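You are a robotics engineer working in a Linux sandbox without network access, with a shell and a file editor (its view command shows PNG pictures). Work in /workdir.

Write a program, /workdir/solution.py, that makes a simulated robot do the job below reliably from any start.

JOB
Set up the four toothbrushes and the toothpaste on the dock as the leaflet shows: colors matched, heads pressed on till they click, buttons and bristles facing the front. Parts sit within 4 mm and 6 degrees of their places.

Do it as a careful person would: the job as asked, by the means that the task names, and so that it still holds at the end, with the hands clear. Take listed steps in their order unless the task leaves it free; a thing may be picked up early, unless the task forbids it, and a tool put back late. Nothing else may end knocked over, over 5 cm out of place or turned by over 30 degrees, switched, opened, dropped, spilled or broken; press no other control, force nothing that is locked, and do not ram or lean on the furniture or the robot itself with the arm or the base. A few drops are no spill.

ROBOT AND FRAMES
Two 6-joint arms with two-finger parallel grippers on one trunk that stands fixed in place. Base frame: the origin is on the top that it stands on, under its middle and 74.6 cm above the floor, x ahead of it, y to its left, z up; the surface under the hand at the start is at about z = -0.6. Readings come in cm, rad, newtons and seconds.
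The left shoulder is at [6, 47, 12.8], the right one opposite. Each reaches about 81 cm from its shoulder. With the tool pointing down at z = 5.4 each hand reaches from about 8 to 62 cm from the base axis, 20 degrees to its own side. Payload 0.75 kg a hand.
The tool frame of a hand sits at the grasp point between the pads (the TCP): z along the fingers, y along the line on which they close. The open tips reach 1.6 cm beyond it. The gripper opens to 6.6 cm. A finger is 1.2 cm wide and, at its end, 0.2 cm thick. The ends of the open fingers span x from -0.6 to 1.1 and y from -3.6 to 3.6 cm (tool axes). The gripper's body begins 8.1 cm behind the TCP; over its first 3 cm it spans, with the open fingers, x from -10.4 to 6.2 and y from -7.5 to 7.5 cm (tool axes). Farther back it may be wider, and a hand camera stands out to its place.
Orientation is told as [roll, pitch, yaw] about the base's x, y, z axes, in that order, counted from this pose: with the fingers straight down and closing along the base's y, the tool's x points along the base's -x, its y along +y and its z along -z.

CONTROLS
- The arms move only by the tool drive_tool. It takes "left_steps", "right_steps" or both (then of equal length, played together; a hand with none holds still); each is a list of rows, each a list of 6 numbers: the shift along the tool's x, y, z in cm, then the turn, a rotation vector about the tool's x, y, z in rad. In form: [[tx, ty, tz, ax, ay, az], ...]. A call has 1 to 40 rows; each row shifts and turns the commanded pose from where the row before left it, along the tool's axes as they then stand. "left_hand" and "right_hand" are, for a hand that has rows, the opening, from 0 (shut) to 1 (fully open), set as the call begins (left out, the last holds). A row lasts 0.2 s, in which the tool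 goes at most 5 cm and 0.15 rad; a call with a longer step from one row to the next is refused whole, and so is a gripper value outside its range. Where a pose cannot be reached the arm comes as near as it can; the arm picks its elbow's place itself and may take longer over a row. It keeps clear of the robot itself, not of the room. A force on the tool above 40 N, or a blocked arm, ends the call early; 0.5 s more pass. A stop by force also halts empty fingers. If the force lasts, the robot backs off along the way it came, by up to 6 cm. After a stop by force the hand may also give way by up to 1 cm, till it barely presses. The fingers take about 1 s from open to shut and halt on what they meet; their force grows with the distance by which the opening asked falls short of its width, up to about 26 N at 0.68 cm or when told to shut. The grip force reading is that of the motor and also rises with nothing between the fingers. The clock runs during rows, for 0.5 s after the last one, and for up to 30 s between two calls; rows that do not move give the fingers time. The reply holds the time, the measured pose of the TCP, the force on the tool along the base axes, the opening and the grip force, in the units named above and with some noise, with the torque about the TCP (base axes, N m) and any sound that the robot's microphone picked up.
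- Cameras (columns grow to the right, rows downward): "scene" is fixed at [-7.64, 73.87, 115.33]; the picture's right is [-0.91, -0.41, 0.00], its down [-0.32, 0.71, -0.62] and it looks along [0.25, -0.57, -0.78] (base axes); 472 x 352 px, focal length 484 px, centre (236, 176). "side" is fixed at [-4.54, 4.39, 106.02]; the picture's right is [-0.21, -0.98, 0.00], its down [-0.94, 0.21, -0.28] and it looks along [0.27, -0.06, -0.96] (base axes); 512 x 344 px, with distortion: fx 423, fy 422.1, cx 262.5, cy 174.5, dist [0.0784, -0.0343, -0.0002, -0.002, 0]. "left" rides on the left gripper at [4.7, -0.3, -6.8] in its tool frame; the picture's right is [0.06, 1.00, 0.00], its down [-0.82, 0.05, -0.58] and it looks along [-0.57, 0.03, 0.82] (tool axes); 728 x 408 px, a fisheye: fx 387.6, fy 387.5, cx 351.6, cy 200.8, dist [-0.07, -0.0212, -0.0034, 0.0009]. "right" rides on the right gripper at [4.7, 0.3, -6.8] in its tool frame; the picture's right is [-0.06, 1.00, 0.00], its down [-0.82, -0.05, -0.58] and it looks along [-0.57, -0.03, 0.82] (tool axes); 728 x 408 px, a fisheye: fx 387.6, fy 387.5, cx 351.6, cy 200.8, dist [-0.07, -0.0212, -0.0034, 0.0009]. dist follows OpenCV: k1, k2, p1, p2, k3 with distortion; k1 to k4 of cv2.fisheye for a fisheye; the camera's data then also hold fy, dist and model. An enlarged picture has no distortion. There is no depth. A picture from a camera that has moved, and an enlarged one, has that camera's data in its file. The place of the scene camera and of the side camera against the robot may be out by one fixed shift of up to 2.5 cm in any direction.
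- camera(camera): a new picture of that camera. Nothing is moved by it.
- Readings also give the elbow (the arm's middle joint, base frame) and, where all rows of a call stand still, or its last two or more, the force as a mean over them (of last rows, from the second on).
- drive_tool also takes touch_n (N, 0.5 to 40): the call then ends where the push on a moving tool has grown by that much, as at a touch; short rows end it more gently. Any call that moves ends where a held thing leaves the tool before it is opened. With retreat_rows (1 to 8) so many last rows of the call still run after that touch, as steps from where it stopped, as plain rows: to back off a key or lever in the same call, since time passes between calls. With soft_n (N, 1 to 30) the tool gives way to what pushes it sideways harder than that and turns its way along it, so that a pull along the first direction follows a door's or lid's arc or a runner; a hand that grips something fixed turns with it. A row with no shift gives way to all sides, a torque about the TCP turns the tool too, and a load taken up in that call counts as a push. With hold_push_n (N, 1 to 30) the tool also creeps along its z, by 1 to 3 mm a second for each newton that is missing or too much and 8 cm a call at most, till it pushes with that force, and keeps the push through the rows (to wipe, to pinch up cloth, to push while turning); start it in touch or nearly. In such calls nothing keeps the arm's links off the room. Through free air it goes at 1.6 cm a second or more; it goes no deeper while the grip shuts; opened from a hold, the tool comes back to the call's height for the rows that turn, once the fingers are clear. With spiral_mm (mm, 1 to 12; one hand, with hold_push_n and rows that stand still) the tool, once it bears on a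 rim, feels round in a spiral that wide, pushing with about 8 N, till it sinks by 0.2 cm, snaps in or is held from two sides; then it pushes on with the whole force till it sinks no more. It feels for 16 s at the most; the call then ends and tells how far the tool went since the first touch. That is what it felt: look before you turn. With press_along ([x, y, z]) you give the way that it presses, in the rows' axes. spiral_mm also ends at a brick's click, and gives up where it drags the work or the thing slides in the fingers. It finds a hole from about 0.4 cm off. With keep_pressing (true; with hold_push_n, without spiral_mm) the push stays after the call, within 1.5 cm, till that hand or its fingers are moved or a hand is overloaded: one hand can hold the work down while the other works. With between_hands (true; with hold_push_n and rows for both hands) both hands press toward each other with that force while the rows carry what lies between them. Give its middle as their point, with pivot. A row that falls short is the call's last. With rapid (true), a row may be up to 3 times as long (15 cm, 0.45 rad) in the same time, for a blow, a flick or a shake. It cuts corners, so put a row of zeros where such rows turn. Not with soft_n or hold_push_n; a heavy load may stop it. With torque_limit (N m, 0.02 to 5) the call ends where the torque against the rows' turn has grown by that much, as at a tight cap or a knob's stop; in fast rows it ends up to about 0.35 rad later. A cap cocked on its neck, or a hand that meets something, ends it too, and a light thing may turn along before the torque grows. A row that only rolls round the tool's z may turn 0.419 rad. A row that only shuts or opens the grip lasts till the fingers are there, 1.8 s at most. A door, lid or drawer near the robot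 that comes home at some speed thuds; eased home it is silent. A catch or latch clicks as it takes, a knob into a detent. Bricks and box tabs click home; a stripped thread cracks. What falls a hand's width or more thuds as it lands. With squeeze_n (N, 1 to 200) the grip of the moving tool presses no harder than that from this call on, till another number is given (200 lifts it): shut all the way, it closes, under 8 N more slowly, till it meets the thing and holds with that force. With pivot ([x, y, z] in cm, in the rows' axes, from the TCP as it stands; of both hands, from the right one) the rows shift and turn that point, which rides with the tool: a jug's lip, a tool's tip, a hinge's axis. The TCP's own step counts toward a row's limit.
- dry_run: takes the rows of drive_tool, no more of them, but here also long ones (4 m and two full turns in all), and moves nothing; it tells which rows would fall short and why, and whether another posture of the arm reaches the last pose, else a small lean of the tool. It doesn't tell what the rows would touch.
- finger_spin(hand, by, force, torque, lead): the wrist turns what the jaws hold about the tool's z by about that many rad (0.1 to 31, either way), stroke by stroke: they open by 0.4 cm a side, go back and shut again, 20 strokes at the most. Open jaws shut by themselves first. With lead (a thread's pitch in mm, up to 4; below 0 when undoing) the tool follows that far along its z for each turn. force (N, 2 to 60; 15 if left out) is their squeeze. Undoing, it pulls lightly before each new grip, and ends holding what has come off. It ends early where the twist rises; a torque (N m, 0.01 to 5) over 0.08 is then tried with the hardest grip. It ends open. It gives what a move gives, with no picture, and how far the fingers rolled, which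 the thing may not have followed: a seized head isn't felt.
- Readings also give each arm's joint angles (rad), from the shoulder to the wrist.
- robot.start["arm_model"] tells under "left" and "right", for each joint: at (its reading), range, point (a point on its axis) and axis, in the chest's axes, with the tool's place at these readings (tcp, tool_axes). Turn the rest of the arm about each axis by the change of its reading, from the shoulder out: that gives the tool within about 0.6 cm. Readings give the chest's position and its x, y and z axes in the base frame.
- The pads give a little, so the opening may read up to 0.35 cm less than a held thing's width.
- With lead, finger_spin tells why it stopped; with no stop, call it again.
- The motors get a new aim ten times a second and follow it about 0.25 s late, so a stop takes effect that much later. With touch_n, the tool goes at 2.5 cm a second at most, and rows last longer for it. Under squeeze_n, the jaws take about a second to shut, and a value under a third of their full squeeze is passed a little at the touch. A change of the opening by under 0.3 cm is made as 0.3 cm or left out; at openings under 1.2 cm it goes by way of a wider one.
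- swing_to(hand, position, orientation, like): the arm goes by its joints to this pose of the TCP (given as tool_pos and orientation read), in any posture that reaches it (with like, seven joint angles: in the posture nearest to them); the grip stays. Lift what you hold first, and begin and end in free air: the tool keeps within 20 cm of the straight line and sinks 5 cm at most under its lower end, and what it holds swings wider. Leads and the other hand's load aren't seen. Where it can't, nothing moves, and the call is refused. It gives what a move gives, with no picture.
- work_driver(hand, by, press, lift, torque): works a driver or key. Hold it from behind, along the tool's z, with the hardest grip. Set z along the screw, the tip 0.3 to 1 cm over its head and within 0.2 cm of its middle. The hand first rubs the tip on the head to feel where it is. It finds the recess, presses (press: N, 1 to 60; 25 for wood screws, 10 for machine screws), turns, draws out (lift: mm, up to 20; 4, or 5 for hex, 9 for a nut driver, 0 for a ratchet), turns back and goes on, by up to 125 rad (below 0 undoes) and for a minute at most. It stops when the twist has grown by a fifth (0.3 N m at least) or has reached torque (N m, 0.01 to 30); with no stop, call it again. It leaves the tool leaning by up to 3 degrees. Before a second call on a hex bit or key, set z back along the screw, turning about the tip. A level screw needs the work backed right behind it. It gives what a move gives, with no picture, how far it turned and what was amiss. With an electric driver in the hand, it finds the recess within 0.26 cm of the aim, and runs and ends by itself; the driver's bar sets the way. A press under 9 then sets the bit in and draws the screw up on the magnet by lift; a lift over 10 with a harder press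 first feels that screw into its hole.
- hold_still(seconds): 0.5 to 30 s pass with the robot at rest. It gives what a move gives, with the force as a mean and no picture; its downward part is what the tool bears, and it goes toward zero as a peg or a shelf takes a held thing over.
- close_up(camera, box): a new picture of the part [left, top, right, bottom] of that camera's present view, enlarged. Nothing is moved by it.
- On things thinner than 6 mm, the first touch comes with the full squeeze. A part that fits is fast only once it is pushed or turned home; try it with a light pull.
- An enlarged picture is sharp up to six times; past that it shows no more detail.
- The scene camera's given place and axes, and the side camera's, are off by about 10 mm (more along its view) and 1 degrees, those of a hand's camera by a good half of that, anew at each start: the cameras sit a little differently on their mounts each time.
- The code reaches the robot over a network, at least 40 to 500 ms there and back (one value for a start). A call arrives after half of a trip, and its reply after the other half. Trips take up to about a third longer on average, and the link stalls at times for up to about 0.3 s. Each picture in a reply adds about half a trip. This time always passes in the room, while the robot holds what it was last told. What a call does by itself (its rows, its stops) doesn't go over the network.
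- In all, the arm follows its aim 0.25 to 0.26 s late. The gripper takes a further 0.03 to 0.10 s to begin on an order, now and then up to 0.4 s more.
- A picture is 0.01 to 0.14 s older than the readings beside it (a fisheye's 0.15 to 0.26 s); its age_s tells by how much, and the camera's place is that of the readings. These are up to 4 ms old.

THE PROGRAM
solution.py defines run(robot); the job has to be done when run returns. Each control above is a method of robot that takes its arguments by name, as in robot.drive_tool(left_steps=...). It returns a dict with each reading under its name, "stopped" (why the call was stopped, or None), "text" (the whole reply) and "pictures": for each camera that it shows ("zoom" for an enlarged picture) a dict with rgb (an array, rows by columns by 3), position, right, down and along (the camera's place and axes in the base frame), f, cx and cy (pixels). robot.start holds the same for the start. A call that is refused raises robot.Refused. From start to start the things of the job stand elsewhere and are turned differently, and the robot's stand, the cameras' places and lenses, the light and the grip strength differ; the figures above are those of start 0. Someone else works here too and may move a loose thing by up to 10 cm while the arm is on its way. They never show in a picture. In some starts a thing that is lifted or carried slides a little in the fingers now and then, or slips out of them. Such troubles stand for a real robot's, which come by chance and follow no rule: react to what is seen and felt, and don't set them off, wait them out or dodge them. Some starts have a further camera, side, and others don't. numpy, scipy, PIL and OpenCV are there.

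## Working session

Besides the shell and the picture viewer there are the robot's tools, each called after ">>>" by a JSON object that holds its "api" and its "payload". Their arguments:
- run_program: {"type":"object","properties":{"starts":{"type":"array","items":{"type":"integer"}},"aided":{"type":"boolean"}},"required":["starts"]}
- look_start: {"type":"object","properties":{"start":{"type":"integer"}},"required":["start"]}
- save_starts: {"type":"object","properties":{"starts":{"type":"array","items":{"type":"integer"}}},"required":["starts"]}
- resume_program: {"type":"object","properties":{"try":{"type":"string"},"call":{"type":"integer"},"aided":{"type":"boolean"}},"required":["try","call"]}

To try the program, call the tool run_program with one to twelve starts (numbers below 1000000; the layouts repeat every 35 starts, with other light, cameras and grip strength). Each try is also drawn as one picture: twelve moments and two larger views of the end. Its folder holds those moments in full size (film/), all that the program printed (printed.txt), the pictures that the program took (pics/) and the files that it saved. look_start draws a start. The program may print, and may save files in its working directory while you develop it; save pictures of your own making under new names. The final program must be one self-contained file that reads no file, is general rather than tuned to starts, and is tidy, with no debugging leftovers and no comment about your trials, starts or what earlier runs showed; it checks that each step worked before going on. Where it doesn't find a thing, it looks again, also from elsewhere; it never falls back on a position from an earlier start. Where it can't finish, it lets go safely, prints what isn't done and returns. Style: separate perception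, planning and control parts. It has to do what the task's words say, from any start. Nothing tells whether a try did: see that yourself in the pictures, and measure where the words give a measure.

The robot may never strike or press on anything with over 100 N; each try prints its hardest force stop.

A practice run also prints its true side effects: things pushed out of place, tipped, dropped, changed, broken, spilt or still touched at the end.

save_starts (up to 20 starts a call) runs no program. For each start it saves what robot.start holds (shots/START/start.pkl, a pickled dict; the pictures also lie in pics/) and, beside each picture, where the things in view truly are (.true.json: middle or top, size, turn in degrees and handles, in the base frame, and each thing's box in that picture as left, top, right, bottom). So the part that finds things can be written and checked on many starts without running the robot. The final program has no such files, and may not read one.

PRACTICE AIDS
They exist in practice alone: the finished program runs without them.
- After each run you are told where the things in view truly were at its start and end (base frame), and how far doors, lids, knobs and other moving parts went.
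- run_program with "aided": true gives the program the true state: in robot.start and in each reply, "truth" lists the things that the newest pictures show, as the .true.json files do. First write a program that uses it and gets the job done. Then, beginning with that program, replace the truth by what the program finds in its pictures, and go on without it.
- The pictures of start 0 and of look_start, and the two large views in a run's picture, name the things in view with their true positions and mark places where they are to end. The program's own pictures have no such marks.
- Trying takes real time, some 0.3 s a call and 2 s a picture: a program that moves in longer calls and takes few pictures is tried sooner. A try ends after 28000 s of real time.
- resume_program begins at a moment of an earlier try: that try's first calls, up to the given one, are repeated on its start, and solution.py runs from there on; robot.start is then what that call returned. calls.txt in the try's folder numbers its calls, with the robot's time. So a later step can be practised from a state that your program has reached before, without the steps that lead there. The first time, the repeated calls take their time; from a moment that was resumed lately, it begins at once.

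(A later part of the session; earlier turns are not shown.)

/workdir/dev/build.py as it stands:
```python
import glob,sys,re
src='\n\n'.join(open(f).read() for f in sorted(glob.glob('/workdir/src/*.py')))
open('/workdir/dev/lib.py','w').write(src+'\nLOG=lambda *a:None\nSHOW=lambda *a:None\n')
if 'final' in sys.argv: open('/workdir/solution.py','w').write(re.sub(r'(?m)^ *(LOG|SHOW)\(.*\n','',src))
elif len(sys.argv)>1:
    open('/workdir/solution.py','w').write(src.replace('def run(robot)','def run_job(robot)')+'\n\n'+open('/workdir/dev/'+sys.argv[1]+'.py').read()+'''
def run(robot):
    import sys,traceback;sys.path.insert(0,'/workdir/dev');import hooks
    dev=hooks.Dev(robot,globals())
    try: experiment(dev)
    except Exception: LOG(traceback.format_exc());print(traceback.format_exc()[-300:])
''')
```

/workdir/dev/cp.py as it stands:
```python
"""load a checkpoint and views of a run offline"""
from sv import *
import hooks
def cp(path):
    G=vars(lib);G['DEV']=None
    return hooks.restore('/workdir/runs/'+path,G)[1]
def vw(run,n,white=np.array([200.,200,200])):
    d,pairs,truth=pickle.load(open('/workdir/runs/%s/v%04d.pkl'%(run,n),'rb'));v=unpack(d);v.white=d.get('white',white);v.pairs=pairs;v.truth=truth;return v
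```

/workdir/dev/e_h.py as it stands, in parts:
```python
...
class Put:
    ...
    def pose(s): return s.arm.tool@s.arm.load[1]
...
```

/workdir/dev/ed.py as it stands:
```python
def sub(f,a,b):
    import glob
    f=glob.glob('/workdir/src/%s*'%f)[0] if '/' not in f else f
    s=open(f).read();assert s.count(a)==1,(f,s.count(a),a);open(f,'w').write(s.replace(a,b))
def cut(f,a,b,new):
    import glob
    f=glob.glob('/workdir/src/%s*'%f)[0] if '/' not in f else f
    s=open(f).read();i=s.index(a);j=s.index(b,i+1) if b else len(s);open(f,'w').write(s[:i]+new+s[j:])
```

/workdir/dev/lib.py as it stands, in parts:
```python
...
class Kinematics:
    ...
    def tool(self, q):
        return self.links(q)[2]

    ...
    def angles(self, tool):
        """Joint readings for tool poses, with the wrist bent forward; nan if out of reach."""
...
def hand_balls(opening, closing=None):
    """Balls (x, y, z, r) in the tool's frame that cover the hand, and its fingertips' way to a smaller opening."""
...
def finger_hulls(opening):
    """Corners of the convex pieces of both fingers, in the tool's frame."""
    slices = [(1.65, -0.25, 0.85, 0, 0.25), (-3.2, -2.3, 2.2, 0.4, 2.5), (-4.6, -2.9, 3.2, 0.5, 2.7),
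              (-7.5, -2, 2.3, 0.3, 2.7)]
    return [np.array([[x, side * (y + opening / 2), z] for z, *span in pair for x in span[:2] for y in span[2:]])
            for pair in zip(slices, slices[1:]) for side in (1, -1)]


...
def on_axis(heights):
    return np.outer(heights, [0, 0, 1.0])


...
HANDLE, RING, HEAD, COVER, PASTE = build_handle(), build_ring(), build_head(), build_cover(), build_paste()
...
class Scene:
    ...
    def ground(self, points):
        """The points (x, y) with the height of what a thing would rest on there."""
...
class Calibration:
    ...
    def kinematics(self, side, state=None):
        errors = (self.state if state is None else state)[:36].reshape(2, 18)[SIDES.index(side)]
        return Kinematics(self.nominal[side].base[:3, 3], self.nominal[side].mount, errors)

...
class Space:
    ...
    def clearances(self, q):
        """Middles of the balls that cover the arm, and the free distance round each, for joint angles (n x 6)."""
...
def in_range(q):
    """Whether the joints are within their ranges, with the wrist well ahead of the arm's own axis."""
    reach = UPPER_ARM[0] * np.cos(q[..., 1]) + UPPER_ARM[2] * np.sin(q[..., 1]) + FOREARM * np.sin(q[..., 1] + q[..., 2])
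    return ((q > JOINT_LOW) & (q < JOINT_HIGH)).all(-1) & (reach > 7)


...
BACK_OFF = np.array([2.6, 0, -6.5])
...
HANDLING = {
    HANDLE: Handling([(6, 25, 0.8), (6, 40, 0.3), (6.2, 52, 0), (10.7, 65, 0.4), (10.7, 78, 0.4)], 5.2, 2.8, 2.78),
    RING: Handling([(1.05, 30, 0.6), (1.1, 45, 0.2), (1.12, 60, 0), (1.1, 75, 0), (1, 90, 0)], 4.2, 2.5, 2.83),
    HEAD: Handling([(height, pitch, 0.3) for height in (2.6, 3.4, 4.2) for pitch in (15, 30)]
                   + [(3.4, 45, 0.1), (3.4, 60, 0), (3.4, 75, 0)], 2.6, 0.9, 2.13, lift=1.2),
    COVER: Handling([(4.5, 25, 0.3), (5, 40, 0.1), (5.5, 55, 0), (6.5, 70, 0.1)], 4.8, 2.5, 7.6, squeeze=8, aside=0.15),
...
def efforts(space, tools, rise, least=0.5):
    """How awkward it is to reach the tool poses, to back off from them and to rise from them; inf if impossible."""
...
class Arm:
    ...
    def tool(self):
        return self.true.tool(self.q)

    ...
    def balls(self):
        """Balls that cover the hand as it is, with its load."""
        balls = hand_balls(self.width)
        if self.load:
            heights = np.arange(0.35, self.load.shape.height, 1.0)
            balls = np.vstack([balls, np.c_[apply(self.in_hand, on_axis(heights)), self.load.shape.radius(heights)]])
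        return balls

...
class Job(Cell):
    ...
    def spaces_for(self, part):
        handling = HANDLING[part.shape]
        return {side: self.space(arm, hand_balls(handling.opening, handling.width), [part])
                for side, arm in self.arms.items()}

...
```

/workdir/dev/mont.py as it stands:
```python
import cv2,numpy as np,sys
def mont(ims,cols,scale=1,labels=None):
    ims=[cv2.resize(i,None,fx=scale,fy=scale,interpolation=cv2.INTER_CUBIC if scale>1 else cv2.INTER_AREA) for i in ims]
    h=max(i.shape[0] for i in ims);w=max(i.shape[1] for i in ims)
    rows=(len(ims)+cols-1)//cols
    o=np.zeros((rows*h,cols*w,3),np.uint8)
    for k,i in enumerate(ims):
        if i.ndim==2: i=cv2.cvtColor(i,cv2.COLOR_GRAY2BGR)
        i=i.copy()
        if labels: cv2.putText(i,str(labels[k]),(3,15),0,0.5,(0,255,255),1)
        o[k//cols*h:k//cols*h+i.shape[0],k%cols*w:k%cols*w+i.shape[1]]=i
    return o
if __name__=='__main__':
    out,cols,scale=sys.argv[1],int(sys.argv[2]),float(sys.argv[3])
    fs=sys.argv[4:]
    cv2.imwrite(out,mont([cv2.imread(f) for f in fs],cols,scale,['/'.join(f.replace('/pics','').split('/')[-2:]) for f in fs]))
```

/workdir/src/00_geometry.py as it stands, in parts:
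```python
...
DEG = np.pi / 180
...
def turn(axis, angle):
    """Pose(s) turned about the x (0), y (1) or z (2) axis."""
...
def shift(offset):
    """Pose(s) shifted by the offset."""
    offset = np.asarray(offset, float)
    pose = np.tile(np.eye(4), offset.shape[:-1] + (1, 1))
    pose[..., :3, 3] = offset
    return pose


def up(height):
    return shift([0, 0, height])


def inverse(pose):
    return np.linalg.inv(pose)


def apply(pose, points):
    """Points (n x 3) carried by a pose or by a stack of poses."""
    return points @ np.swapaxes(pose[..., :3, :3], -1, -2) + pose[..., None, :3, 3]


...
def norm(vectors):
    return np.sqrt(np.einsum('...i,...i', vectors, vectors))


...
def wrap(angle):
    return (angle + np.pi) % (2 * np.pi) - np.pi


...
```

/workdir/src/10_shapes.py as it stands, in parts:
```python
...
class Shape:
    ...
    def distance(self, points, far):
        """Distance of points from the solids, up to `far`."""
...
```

View /workdir/view/a.png

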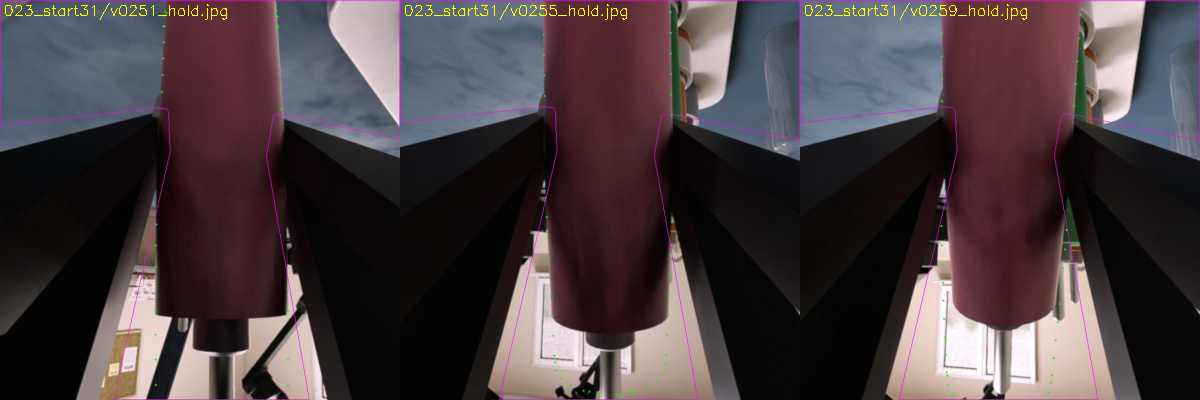

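```bash
cd /workdir && grep "PICK\|hold" runs/023_start31/log.txt | cut -c1-170; cat > dev/t.py <<'EOF'
from cp import *
c=cp('023_start31/'+sorted(glob.glob('runs/023_start31/cp*'))[-1].split('/')[-1]);a=c.arms['left']
for n in (247,251,253,255,257,259,261,263,267,271,275):
    v=vw('023_start31',n);tool=v.pose@inverse(a.true.mount)
    t=min([t for t in v.truth if 'handle' in t['name']],key=lambda t:norm(t['centre']-tool[:3,3]))
    print(n,apply(inverse(tool)@c.W,np.array([t['centre']]))[0],t['tilt'],t['yaw'],'down in tool',-tool[2,:3])
EOF
python3 dev/t.py; sed -n '412,420p' runs/023_start5/calls.txt;  python3 dev/mont.py view/a.png 3 0.55 runs/023_start5/v041[0-9]*.jpg runs/023_start5/v0420*.jpg
```

```text
 183  408.6    61 PICK orange handle 0.265 left 1 pitch 52.199 [41.523 27.393  6.947] [-0.785  0.166  2.099  0.919  0.834 -1.721]
 191  421.2    61   hold 0.888 0.331 2.79 [-0.033 -0.001 -0.067  0.001  0.006 -0.001] | T [ 0.   -0.07 -0.09] tilt 1 dyaw 0.2
 195  428.5    62   hold 0.899 0.331 2.79 [-0.002 -0.001 -0.011  0.     0.001 -0.   ] | T [-0.08 -0.05 -0.18] tilt 0 dyaw 0.2
 199  433.8    62   hold 0.875 0.32 2.79 [ 0.001 -0.     0.011  0.    -0.001 -0.   ] | T [-0.12 -0.1  -0.15] tilt 0 dyaw -0.3
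 201  436.2    62   hold 0.85 0.32 2.79 [-0.001  0.001  0.002  0.    -0.001 -0.   ] | T [-0.15 -0.04 -0.17] tilt 0 dyaw -0.1
 213  456.7    63 PICK green handle 0.385 left 1 pitch 51.875 [31.645 46.404  6.998] [ 0.315  0.141  2.13  -0.419  1.433  2.644]
 221  472.3    64   hold 0.886 0.304 2.78 [ 0.004 -0.013 -0.016 -0.013  0.001  0.01 ] | T [ 0.16 -0.13 -0.18] tilt 1 dyaw -0.1
 225  479.2    64   hold 0.779 0.322 2.78 [-0.016  0.006 -0.034  0.001  0.004 -0.001] | T [-0.04 -0.09 -0.26] tilt 0 dyaw 0.0
 228  483.0    64   hold 0.798 0.322 2.78 [ 0.011 -0.004 -0.002 -0.001 -0.007  0.001] | T [-0.08 -0.08 -0.26] tilt 1 dyaw -0.7
 230  485.5    64   hold 0.804 0.322 2.77 [ 0.001  0.003  0.041  0.002  0.003 -0.002] | T [-0.05 -0.09 -0.22] tilt 0 dyaw 0.0
 244  514.8    66 PICK pink handle 0.293 left 1 pitch 51.775 [26.123 35.454  6.992] [-0.048 -0.023  2.355 -0.564  1.286  2.498]
 251  527.1    66   hold 0.572 0.314 2.78 [ 0.055  0.021  0.258  0.028  0.07  -0.022] 
 255  535.7    66   hold 0.501 0.383 2.79 [ 0.592 -0.044  0.358  0.015  0.236 -0.012] | T [ 0.04  0.31 -1.39] tilt 10
 259  542.7    67   hold 0.43 0.322 2.79 [ 0.127 -0.053 -0.22  -0.013  0.363  0.016] 
 263  550.2    68   hold 0.451 0.414 2.78 [ 0.2   -0.001 -0.087 -0.012  0.427  0.014] | T [ 0.15  0.72 -1.79] tilt 24
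 267  556.5    69   hold 0.501 0.441 2.78 [-0.003 -0.024 -0.04  -0.018  0.49   0.021] 
 271  563.3    69   hold 0.471 0.382 2.78 [ 0.27  -0.007 -0.05  -0.012  0.415  0.012] | T [ 0.14  0.66 -1.69] tilt 24
 275  572.3    70   hold 0.503 0.34 2.78 [-0.063  0.003 -0.15  -0.012  0.406  0.009] 
    self.put(holder, list(self.routes(holder.load))[-1])
247 [-2.983  0.201  6.225] 0 -104.0 down in tool [0.618 0.012 0.786]
251 [1.218 0.085 1.609] 2 -110.0 down in tool [ 0.62  -0.     0.785]
253 [1.145 0.058 1.599] 49 -52.0 down in tool [0.69  0.648 0.322]
255 [ 1.218 -0.003  1.416] 10 -80.0 down in tool [ 0.683 -0.029  0.73 ]
257 [ 1.184 -0.046  1.432] 37 -65.0 down in tool [0.338 0.327 0.882]
259 [ 1.306 -0.023  1.21 ] 24 -76.0 down in tool [ 0.668 -0.024  0.744]
261 [1.168 0.067 1.236] 58 -79.0 down in tool [ 0.187 -0.448  0.874]
263 [1.325 0.014 1.179] 24 -74.0 down in tool [ 0.669 -0.034  0.742]
267 [ 1.301 -0.076  1.212] 24 -74.0 down in tool [ 0.668 -0.038  0.743]
271 [1.281 0.017 1.183] 24 -74.0 down in tool [ 0.667 -0.032  0.745]
275 [1.29  0.    1.215] 24 -74.0 down in tool [ 0.666 -0.036  0.745]
412 706.7 s close_up
413 708.4 s drive_tool
414 710.9 s drive_tool
415 711.1 s close_up
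416 713.4 s drive_tool
417 714.7 s drive_tool
418 716.1 s drive_tool
419 718.0 s drive_tool
420 718.2 s close_up
```

View /workdir/view/a.png

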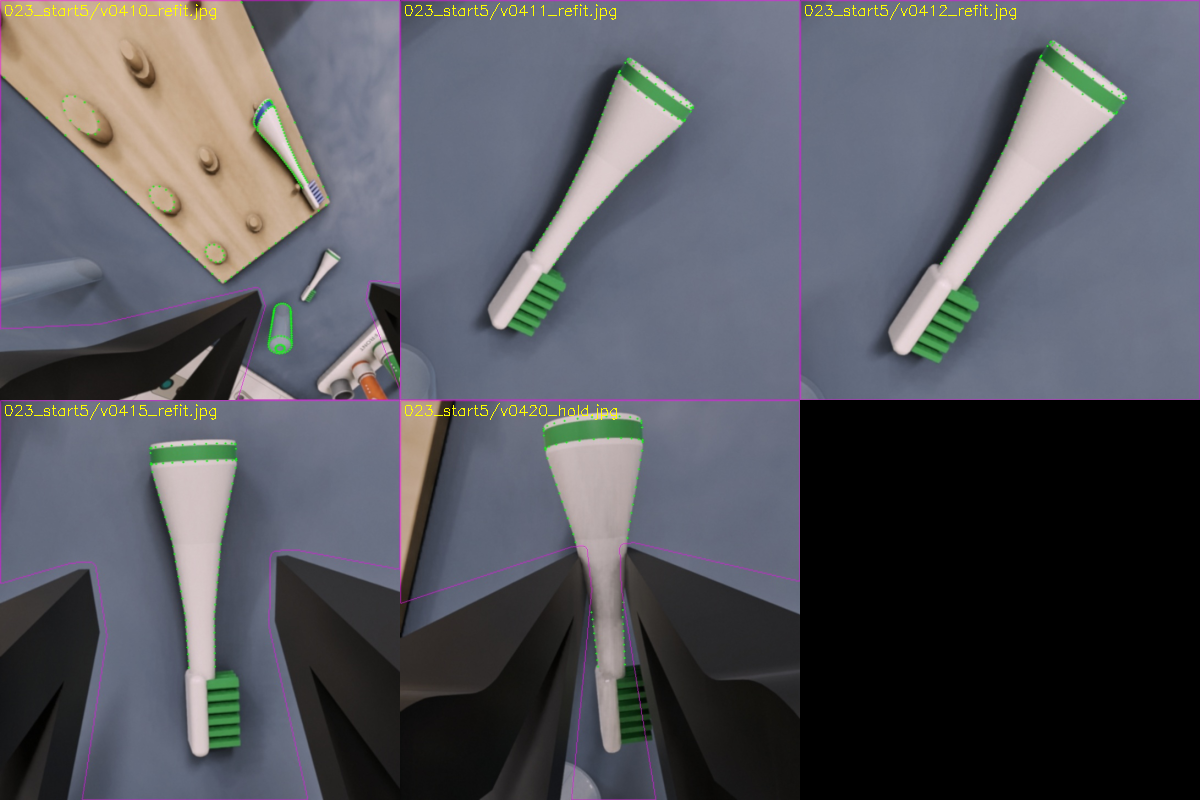

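```bash
cd /workdir && cat > dev/t.py <<'EOF'
from cp import *
c=cp('023_start5/cp0406.pkl');a=c.arms['right']
cov=min(c.scene.steps[3],key=lambda p:norm(p.middle-[36,-13,4]));print(cov.middle)
for n,dz in ((415,0),(420,-3.5),(420,0)):
    v=vw('023_start5',n);tool=up(dz)@v.pose@inverse(a.true.mount)
    b=hand_balls(2.6);d=COVER.distance(apply(inverse(cov.pose)@tool,b[:,:3]),9)-b[:,3]
    print(n,tool[:3,3],apply(inverse(tool)@cov.pose,on_axis([0,4,8.2])),d.min(),b[d.argmin()],[(t['centre'],t['tilt']) for t in v.truth if 'cover' in t['name'] and t['centre'][1]>-18])
EOF
python3 dev/t.py; ls runs/007_start0/*.png | head -20 | tr '\n' ' '; python3 dev/mont.py view/a.png 4 0.45 runs/007_start0/v0[0-7].png
```

```text
[ 36.31  -13.567   4.098]
415 [ 29.066 -13.903   8.829] [[-9.839 -1.684  5.719]
 [-8.372 -1.678  1.998]
 [-6.831 -1.671 -1.909]] 3.9769302264758926 [-1.   -2.6  -2.5   1.05] [([36.7, -13.0, 3.9], 0)]
420 [ 29.4   -13.777   1.636] [[-6.941 -1.486 -0.654]
 [-5.581 -1.502 -4.415]
 [-4.153 -1.519 -8.365]] 0.9544209732947206 [ -0.4   0.  -11.3   3.6] [([41.2, -14.7, 1.0], 90)]
420 [ 29.4   -13.777   5.136] [[-8.131 -1.471  2.638]
 [-6.771 -1.488 -1.123]
 [-5.343 -1.505 -5.073]] 1.617927215014656 [-1.6  -2.95 -4.5   1.3 ] [([41.2, -14.7, 1.0], 90)]
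runs/007_start0/film.png runs/007_start0/v00_grip0.png runs/007_start0/v01_fing0.png runs/007_start0/v02_grip-90.png runs/007_start0/v03_fing-90.png runs/007_start0/v04_grip-180.png runs/007_start0/v05_fing-180.png runs/007_start0/v06_grip-45.png runs/007_start0/v07_fing-45.png runs/007_start0/v08_grip90.png runs/007_start0/v09_fing90.png runs/007_start0/v10_grip45.png runs/007_start0/v11_fing45.png runs/007_start0/v12_open4.png runs/007_start0/v13_own4.png runs/007_start0/v14_open1.png runs/007_start0/v15_own1.png runs/007_start0/v16_open0.png runs/007_start0/v17_own0.png [ WARN:0@0.008] global loadsave.cpp:275 findDecoder imread_('runs/007_start0/v0[0-7].png'): can't open/read file: check file path/integrity
Traceback (most recent call last):
  File "/workdir/dev/mont.py", line 16, in <module>
    cv2.imwrite(out,mont([cv2.imread(f) for f in fs],cols,scale,['/'.join(f.replace('/pics','').split('/')[-2:]) for f in fs]))
                    ~~~~^^^^^^^^^^^^^^^^^^^^^^^^^^^^^^^^^^^^^^^^^^^^^^^^^^^^^^^^^^^^^^^^^^^^^^^^^^^^^^^^^^^^^^^^^^^^^^^^^^^^^^
  File "/workdir/dev/mont.py", line 3, in mont
    ims=[cv2.resize(i,None,fx=scale,fy=scale,interpolation=cv2.INTER_CUBIC if scale>1 else cv2.INTER_AREA) for i in ims]
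         ~~~~~~~~~~^^^^^^^^^^^^^^^^^^^^^^^^^^^^^^^^^^^^^^^^^^^^^^^^^^^^^^^^^^^^^^^^^^^^^^^^^^^^^^^^^^^^^^^
cv2.error: OpenCV(4.12.0) /io/opencv/modules/imgproc/src/resize.cpp:4208: error: (-215:Assertion failed) !ssize.empty() in function 'resize'
```

View /workdir/view/a.png

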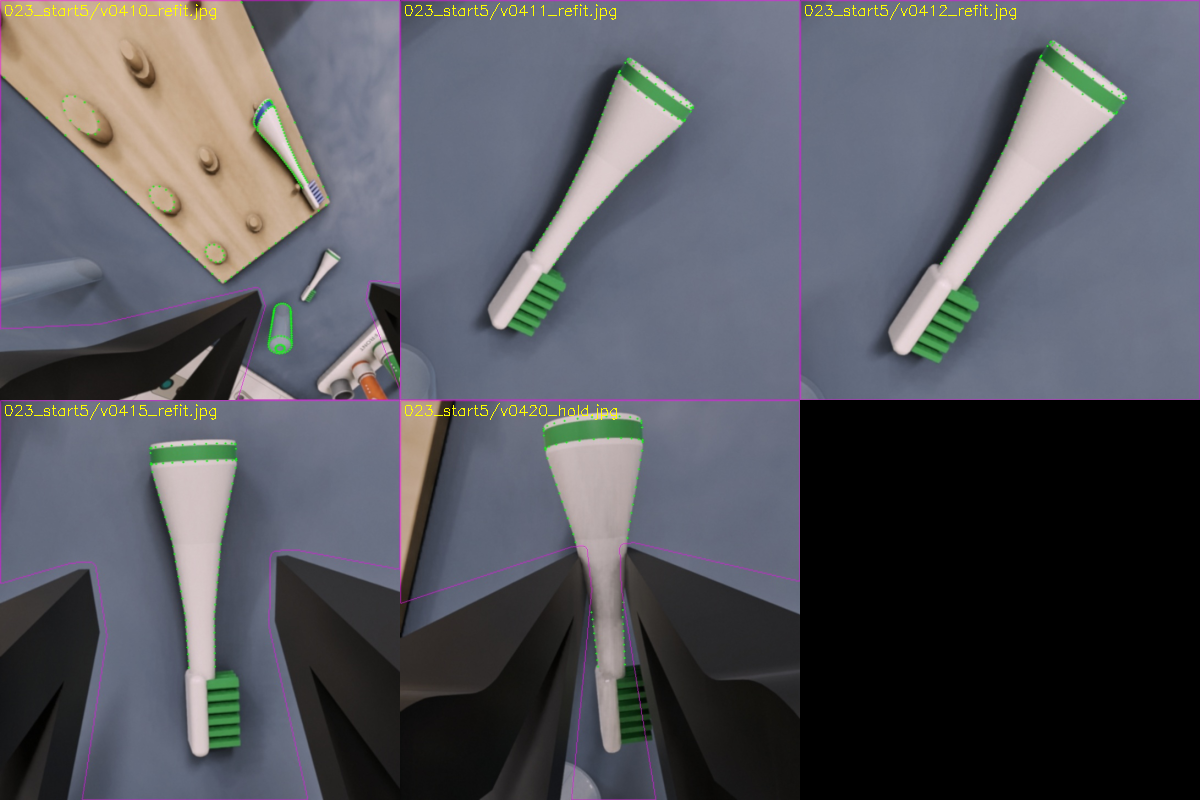

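```bash
cd /workdir && cat dev/g_hand.py; python3 dev/mont.py view/a.png 3 0.6 runs/007_start0/v*grip*.png
```

```text
from geo import *
D=pickle.load(open('/workdir/runs/007_start0/log.pkl','rb'))
VS=[]
for l in D['log'][:12]:
    v=calview(0,l);o='left' if l['h']=='right' else 'right'
    tool=Kinematics(k0.SH[o],np.eye(4),CAL[0,o]['err']).tool(k0.getq(l['r'],o));v.place(inverse(tool)@v.pose);VS.append(v)
    v.rgb=(255*(v.rgb/255)**.55).astype(np.uint8)
if __name__=='__main__':
    for v in VS: print(v.tag,v.eye)
    ims=[rect(VS[i],np.eye(4),-24,4,-14,14,26,True,2) for i in (0,2)]+[rect(VS[i],np.eye(4),-9,3,-6,6,60,True,1) for i in (1,3)]
    cv2.imwrite('../view/a.png',mont(ims,2,1))
```

View /workdir/view/a.png

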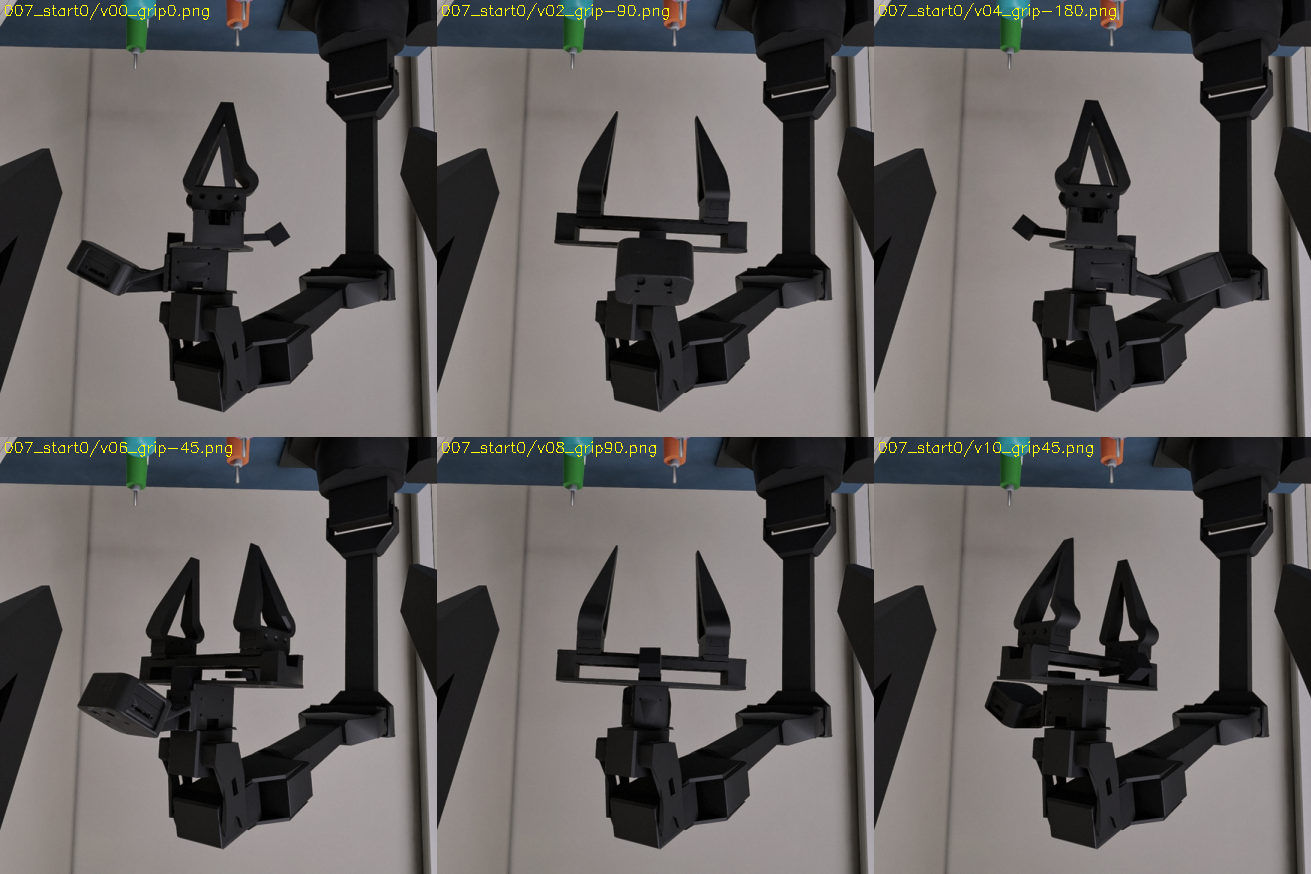

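```bash
cd /workdir && cat > dev/t.py <<'EOF'
from ed import sub,cut
sub('05','''[[-0.6, 6.3, -8.9, 1.7], [0.9, 6.3, -8.9, 1.7], [0.1, 3.4, -9, 2.2], [-9.7, 1, -11.1, 1.9]]])
    middle = [[5.1, 0, -8.2, 1.2], [3.2, 0, -8.5, 0.8], [-6.7, 0, -12.3, 2.5], [-0.4, 0, -11.3, 3.6],
              [0, 0, -15.5, 3.7], [0, 0, -20, 4]]''','''[[-0.6, 6.3, -8.9, 1.7], [0.9, 6.3, -8.9, 1.7], [0.1, 3.4, -9, 2.2], [-9.5, 1, -10.9, 2.2]]])
    middle = [[5.1, 0, -8.2, 1.3], [3.2, 0, -8.5, 1], [-3.2, 0, -10, 2.2], [-6.3, 0, -11.3, 3], [-0.4, 0, -11.3, 3.6],
              [0, 0, -15.5, 3.7], [0, 0, -20, 4]]''')
EOF
PYTHONPATH=dev python3 dev/t.py; python3 dev/build.py; cat > dev/why.py <<'EOF'
from cp import *
def why(c,part):
    print(part.name,part.middle,'axis',part.pose[:3,2]);h=HANDLING[part.shape];pose=part.pose
    roll = wrap(np.arctan2(pose[2, 1], pose[2, 0]))
    for side,sp in c.spaces_for(part).items():
      for r in (roll,roll+np.pi):
        for i,g in enumerate(h.grasps):
            t=pose@turn(2,r)@g
            if t[2,2]>0: continue
            t[2,3]+=max(c.scene.ground(part.middle[None])[0,2]+.1-apply(t,finger_hulls(0)[0])[:,2].min(),0)
            q=sp.kinematics.angles(np.array([t@shift(BACK_OFF),t]))
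            if np.isnan(q).any(): continue
            m,f=sp.clearances(q);k=np.unravel_index(f.argmin(),f.shape)
            near=min(sp.solids,key=lambda s:s[0].distance(apply(s[1],m[k][None]),20)[0])[0].name
            print('  ',side,i,'pitch %.0f'%(np.arcsin(-t[2,2])/DEG),q[1],in_range(q),'free %.2f'%f.min(),k,sp.balls[k[1]] if k[1]<len(sp.balls) else '',near,efforts(sp,t[None],3.5))
if __name__=='__main__':
    c=cp('023_start5/cp0474.pkl');why(c,c.scene.steps[2][0]);why(c,c.scene.steps[2][1])
    c=cp('023_start28/'+sorted(glob.glob('runs/023_start28/cp*'))[-1].split('/')[-1]);why(c,c.scene.steps[2][0])
EOF
python3 dev/why.py | sed 's/np.int64//g';  python3 dev/mont.py view/a.png 3 0.55 runs/023_start5/v0478*.jpg runs/023_start5/v0480*.jpg runs/023_start5/v0485*.jpg runs/023_start28/v0354*.jpg runs/023_start28/v0356*.jpg
```

```text
blue head [ 23.688 -23.415   1.799] axis [ 0.067  0.997 -0.037]
   left 6 pitch 43 [-1.243  1.057  0.755 -0.487  0.598 -2.4  ] [ True  True] free -0.04 ((1), (57))  handle [inf]
   left 7 pitch 28 [-1.221  0.999  1.033 -1.37   0.347 -1.521] [ True  True] free -3.61 ((1), (21)) [ -9.5   1.  -10.9   2.2] dock [inf]
   left 8 pitch 13 [-1.207  1.029  1.136 -2.21   0.508 -0.695] [ True  True] free -6.60 ((1), (21)) [ -9.5   1.  -10.9   2.2] tray [inf]
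   right 0 pitch 73 [ 0.984  0.175  2.123 -0.069  1.078 -0.453] [ True  True] free 0.07 ((1), (22)) [ 0.   -1.42  1.42  0.2 ] tray [inf]
   right 1 pitch 58 [ 1.046  0.337  1.965 -0.144  1.328 -0.371] [ True  True] free 0.10 ((1), (22)) [ 0.   -1.42  1.42  0.2 ] tray [1.858]
   right 2 pitch 73 [ 0.995  0.193  2.095 -0.065  1.089 -0.446] [ True  True] free 0.07 ((1), (22)) [ 0.   -1.42  1.42  0.2 ] tray [inf]
   right 3 pitch 58 [ 1.054  0.355  1.934 -0.139  1.342 -0.368] [ True  True] free 0.10 ((1), (22)) [ 0.   -1.42  1.42  0.2 ] tray [1.838]
   right 4 pitch 73 [ 1.006  0.212  2.067 -0.061  1.1   -0.439] [ True  True] free -0.12 ((1), (38)) [-0.15 -0.75  0.9   0.35] tray [inf]
   right 5 pitch 58 [ 1.063  0.373  1.902 -0.134  1.357 -0.364] [ True  True] free -0.02 ((1), (38)) [-0.15 -0.75  0.9   0.35] tray [inf]
   right 6 pitch 43 [ 1.094  0.525  1.783 -0.194  1.582 -0.327] [ True  True] free 0.12 ((1), (22)) [ 0.   -1.42  1.42  0.2 ] tray [1.677]
   right 7 pitch 28 [ 1.12   0.696  1.647 -0.244  1.806 -0.309] [ True  True] free -3.61 ((1), (21)) [ -9.5   1.  -10.9   2.2] dock [inf]
   right 8 pitch 13 [ 1.133  0.838  1.54  -0.301  2.029 -0.314] [False  True] free -6.60 ((1), (21)) [ -9.5   1.  -10.9   2.2] tray [inf]
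pink head [ 21.799 -43.024   1.382] axis [-0.895 -0.419 -0.153]
   right 0 pitch 66 [ 0.036 -0.617  2.96   0.471  0.405  2.4  ] [ True False] free -2.22 ((1), (47)) [ -6.3   0.  -11.3   3. ] arm base [inf]
   right 1 pitch 51 [-0.291 -0.679  3.124  1.347  0.421  1.289] [False False] free -3.50 ((1), (50)) [  0.   0. -20.   4.] arm base [inf]
   right 2 pitch 66 [ 0.001 -0.656  2.982  0.482  0.431  2.361] [ True False] free -2.92 ((1), (47)) [ -6.3   0.  -11.3   3. ] arm base [inf]
   right 3 pitch 51 [-0.401 -0.722  3.141  1.266  0.497  1.286] [False False] free -3.62 ((1), (50)) [  0.   0. -20.   4.] arm base [inf]
   right 4 pitch 66 [-0.04  -0.697  3.003  0.494  0.461  2.317] [ True False] free -3.00 ((0), (47)) [ -6.3   0.  -11.3   3. ] arm base [inf]
   right 5 pitch 51 [-0.539 -0.762  3.156  1.19   0.592  1.255] [False False] free -3.74 ((1), (50)) [  0.   0. -20.   4.] arm base [inf]
   right 7 pitch 21 [-1.859  0.802  3.133  1.415  0.789 -0.865] [False False] free -5.71 ((1), (21)) [ -9.5   1.  -10.9   2.2] arm base [inf]
   right 8 pitch 6 [-2.028  1.073  2.997  1.121  0.804 -0.797] [False False] free -8.43 ((1), (21)) [ -9.5   1.  -10.9   2.2] arm base [inf]
blue head [ 20.382 -25.227   1.623] axis [-0.384  0.922 -0.043]
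   left 6 pitch 43 [-1.421  1.135  0.612  0.354  0.614  2.669] [ True  True] free -1.46 ((0), (21)) [ -9.5   1.  -10.9   2.2] cover [inf]
   left 7 pitch 28 [-1.433  1.045  0.953  1.293  0.243  1.73 ] [ True  True] free -3.70 ((1), (21)) [ -9.5   1.  -10.9   2.2] cover [inf]
   left 8 pitch 13 [-1.441  1.069  1.068  2.482  0.418  0.551] [ True  True] free -6.66 ((1), (21)) [ -9.5   1.  -10.9   2.2] cover [inf]
   right 0 pitch 73 [ 1.162  0.084  2.276 -0.294  0.967 -0.687] [ True  True] free 0.04 ((1), (0)) [0.   1.42 1.42 0.2 ] tray [inf]
   right 1 pitch 58 [ 1.269  0.234  2.162 -0.412  1.178 -0.527] [ True  True] free 0.08 ((1), (0)) [0.   1.42 1.42 0.2 ] tray [inf]
   right 2 pitch 73 [ 1.181  0.099  2.256 -0.287  0.976 -0.674] [ True  True] free -0.00 ((1), (26)) [-0.35 -1.8   0.1   0.5 ] tray [inf]
   right 3 pitch 58 [ 1.284  0.249  2.138 -0.403  1.191 -0.52 ] [ True  True] free -0.01 ((1), (26)) [-0.35 -1.8   0.1   0.5 ] tray [inf]
   right 4 pitch 73 [ 1.2    0.114  2.235 -0.281  0.985 -0.661] [ True  True] free -0.09 ((1), (38)) [-0.15 -0.75  0.9   0.35] tray [inf]
   right 5 pitch 58 [ 1.299  0.264  2.114 -0.394  1.203 -0.514] [ True  True] free -0.12 ((1), (38)) [-0.15 -0.75  0.9   0.35] tray [inf]
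   right 6 pitch 43 [ 1.355  0.416  2.024 -0.478  1.4   -0.428] [ True  True] free -1.46 ((0), (21)) [ -9.5   1.  -10.9   2.2] cover [inf]
   right 7 pitch 28 [ 1.399  0.588  1.917 -0.536  1.6   -0.37 ] [ True  True] free -3.70 ((1), (21)) [ -9.5   1.  -10.9   2.2] cover [inf]
   right 8 pitch 13 [ 1.422  0.733  1.83  -0.592  1.807 -0.343] [ True  True] free -6.66 ((1), (21)) [ -9.5   1.  -10.9   2.2] cover [inf]
```

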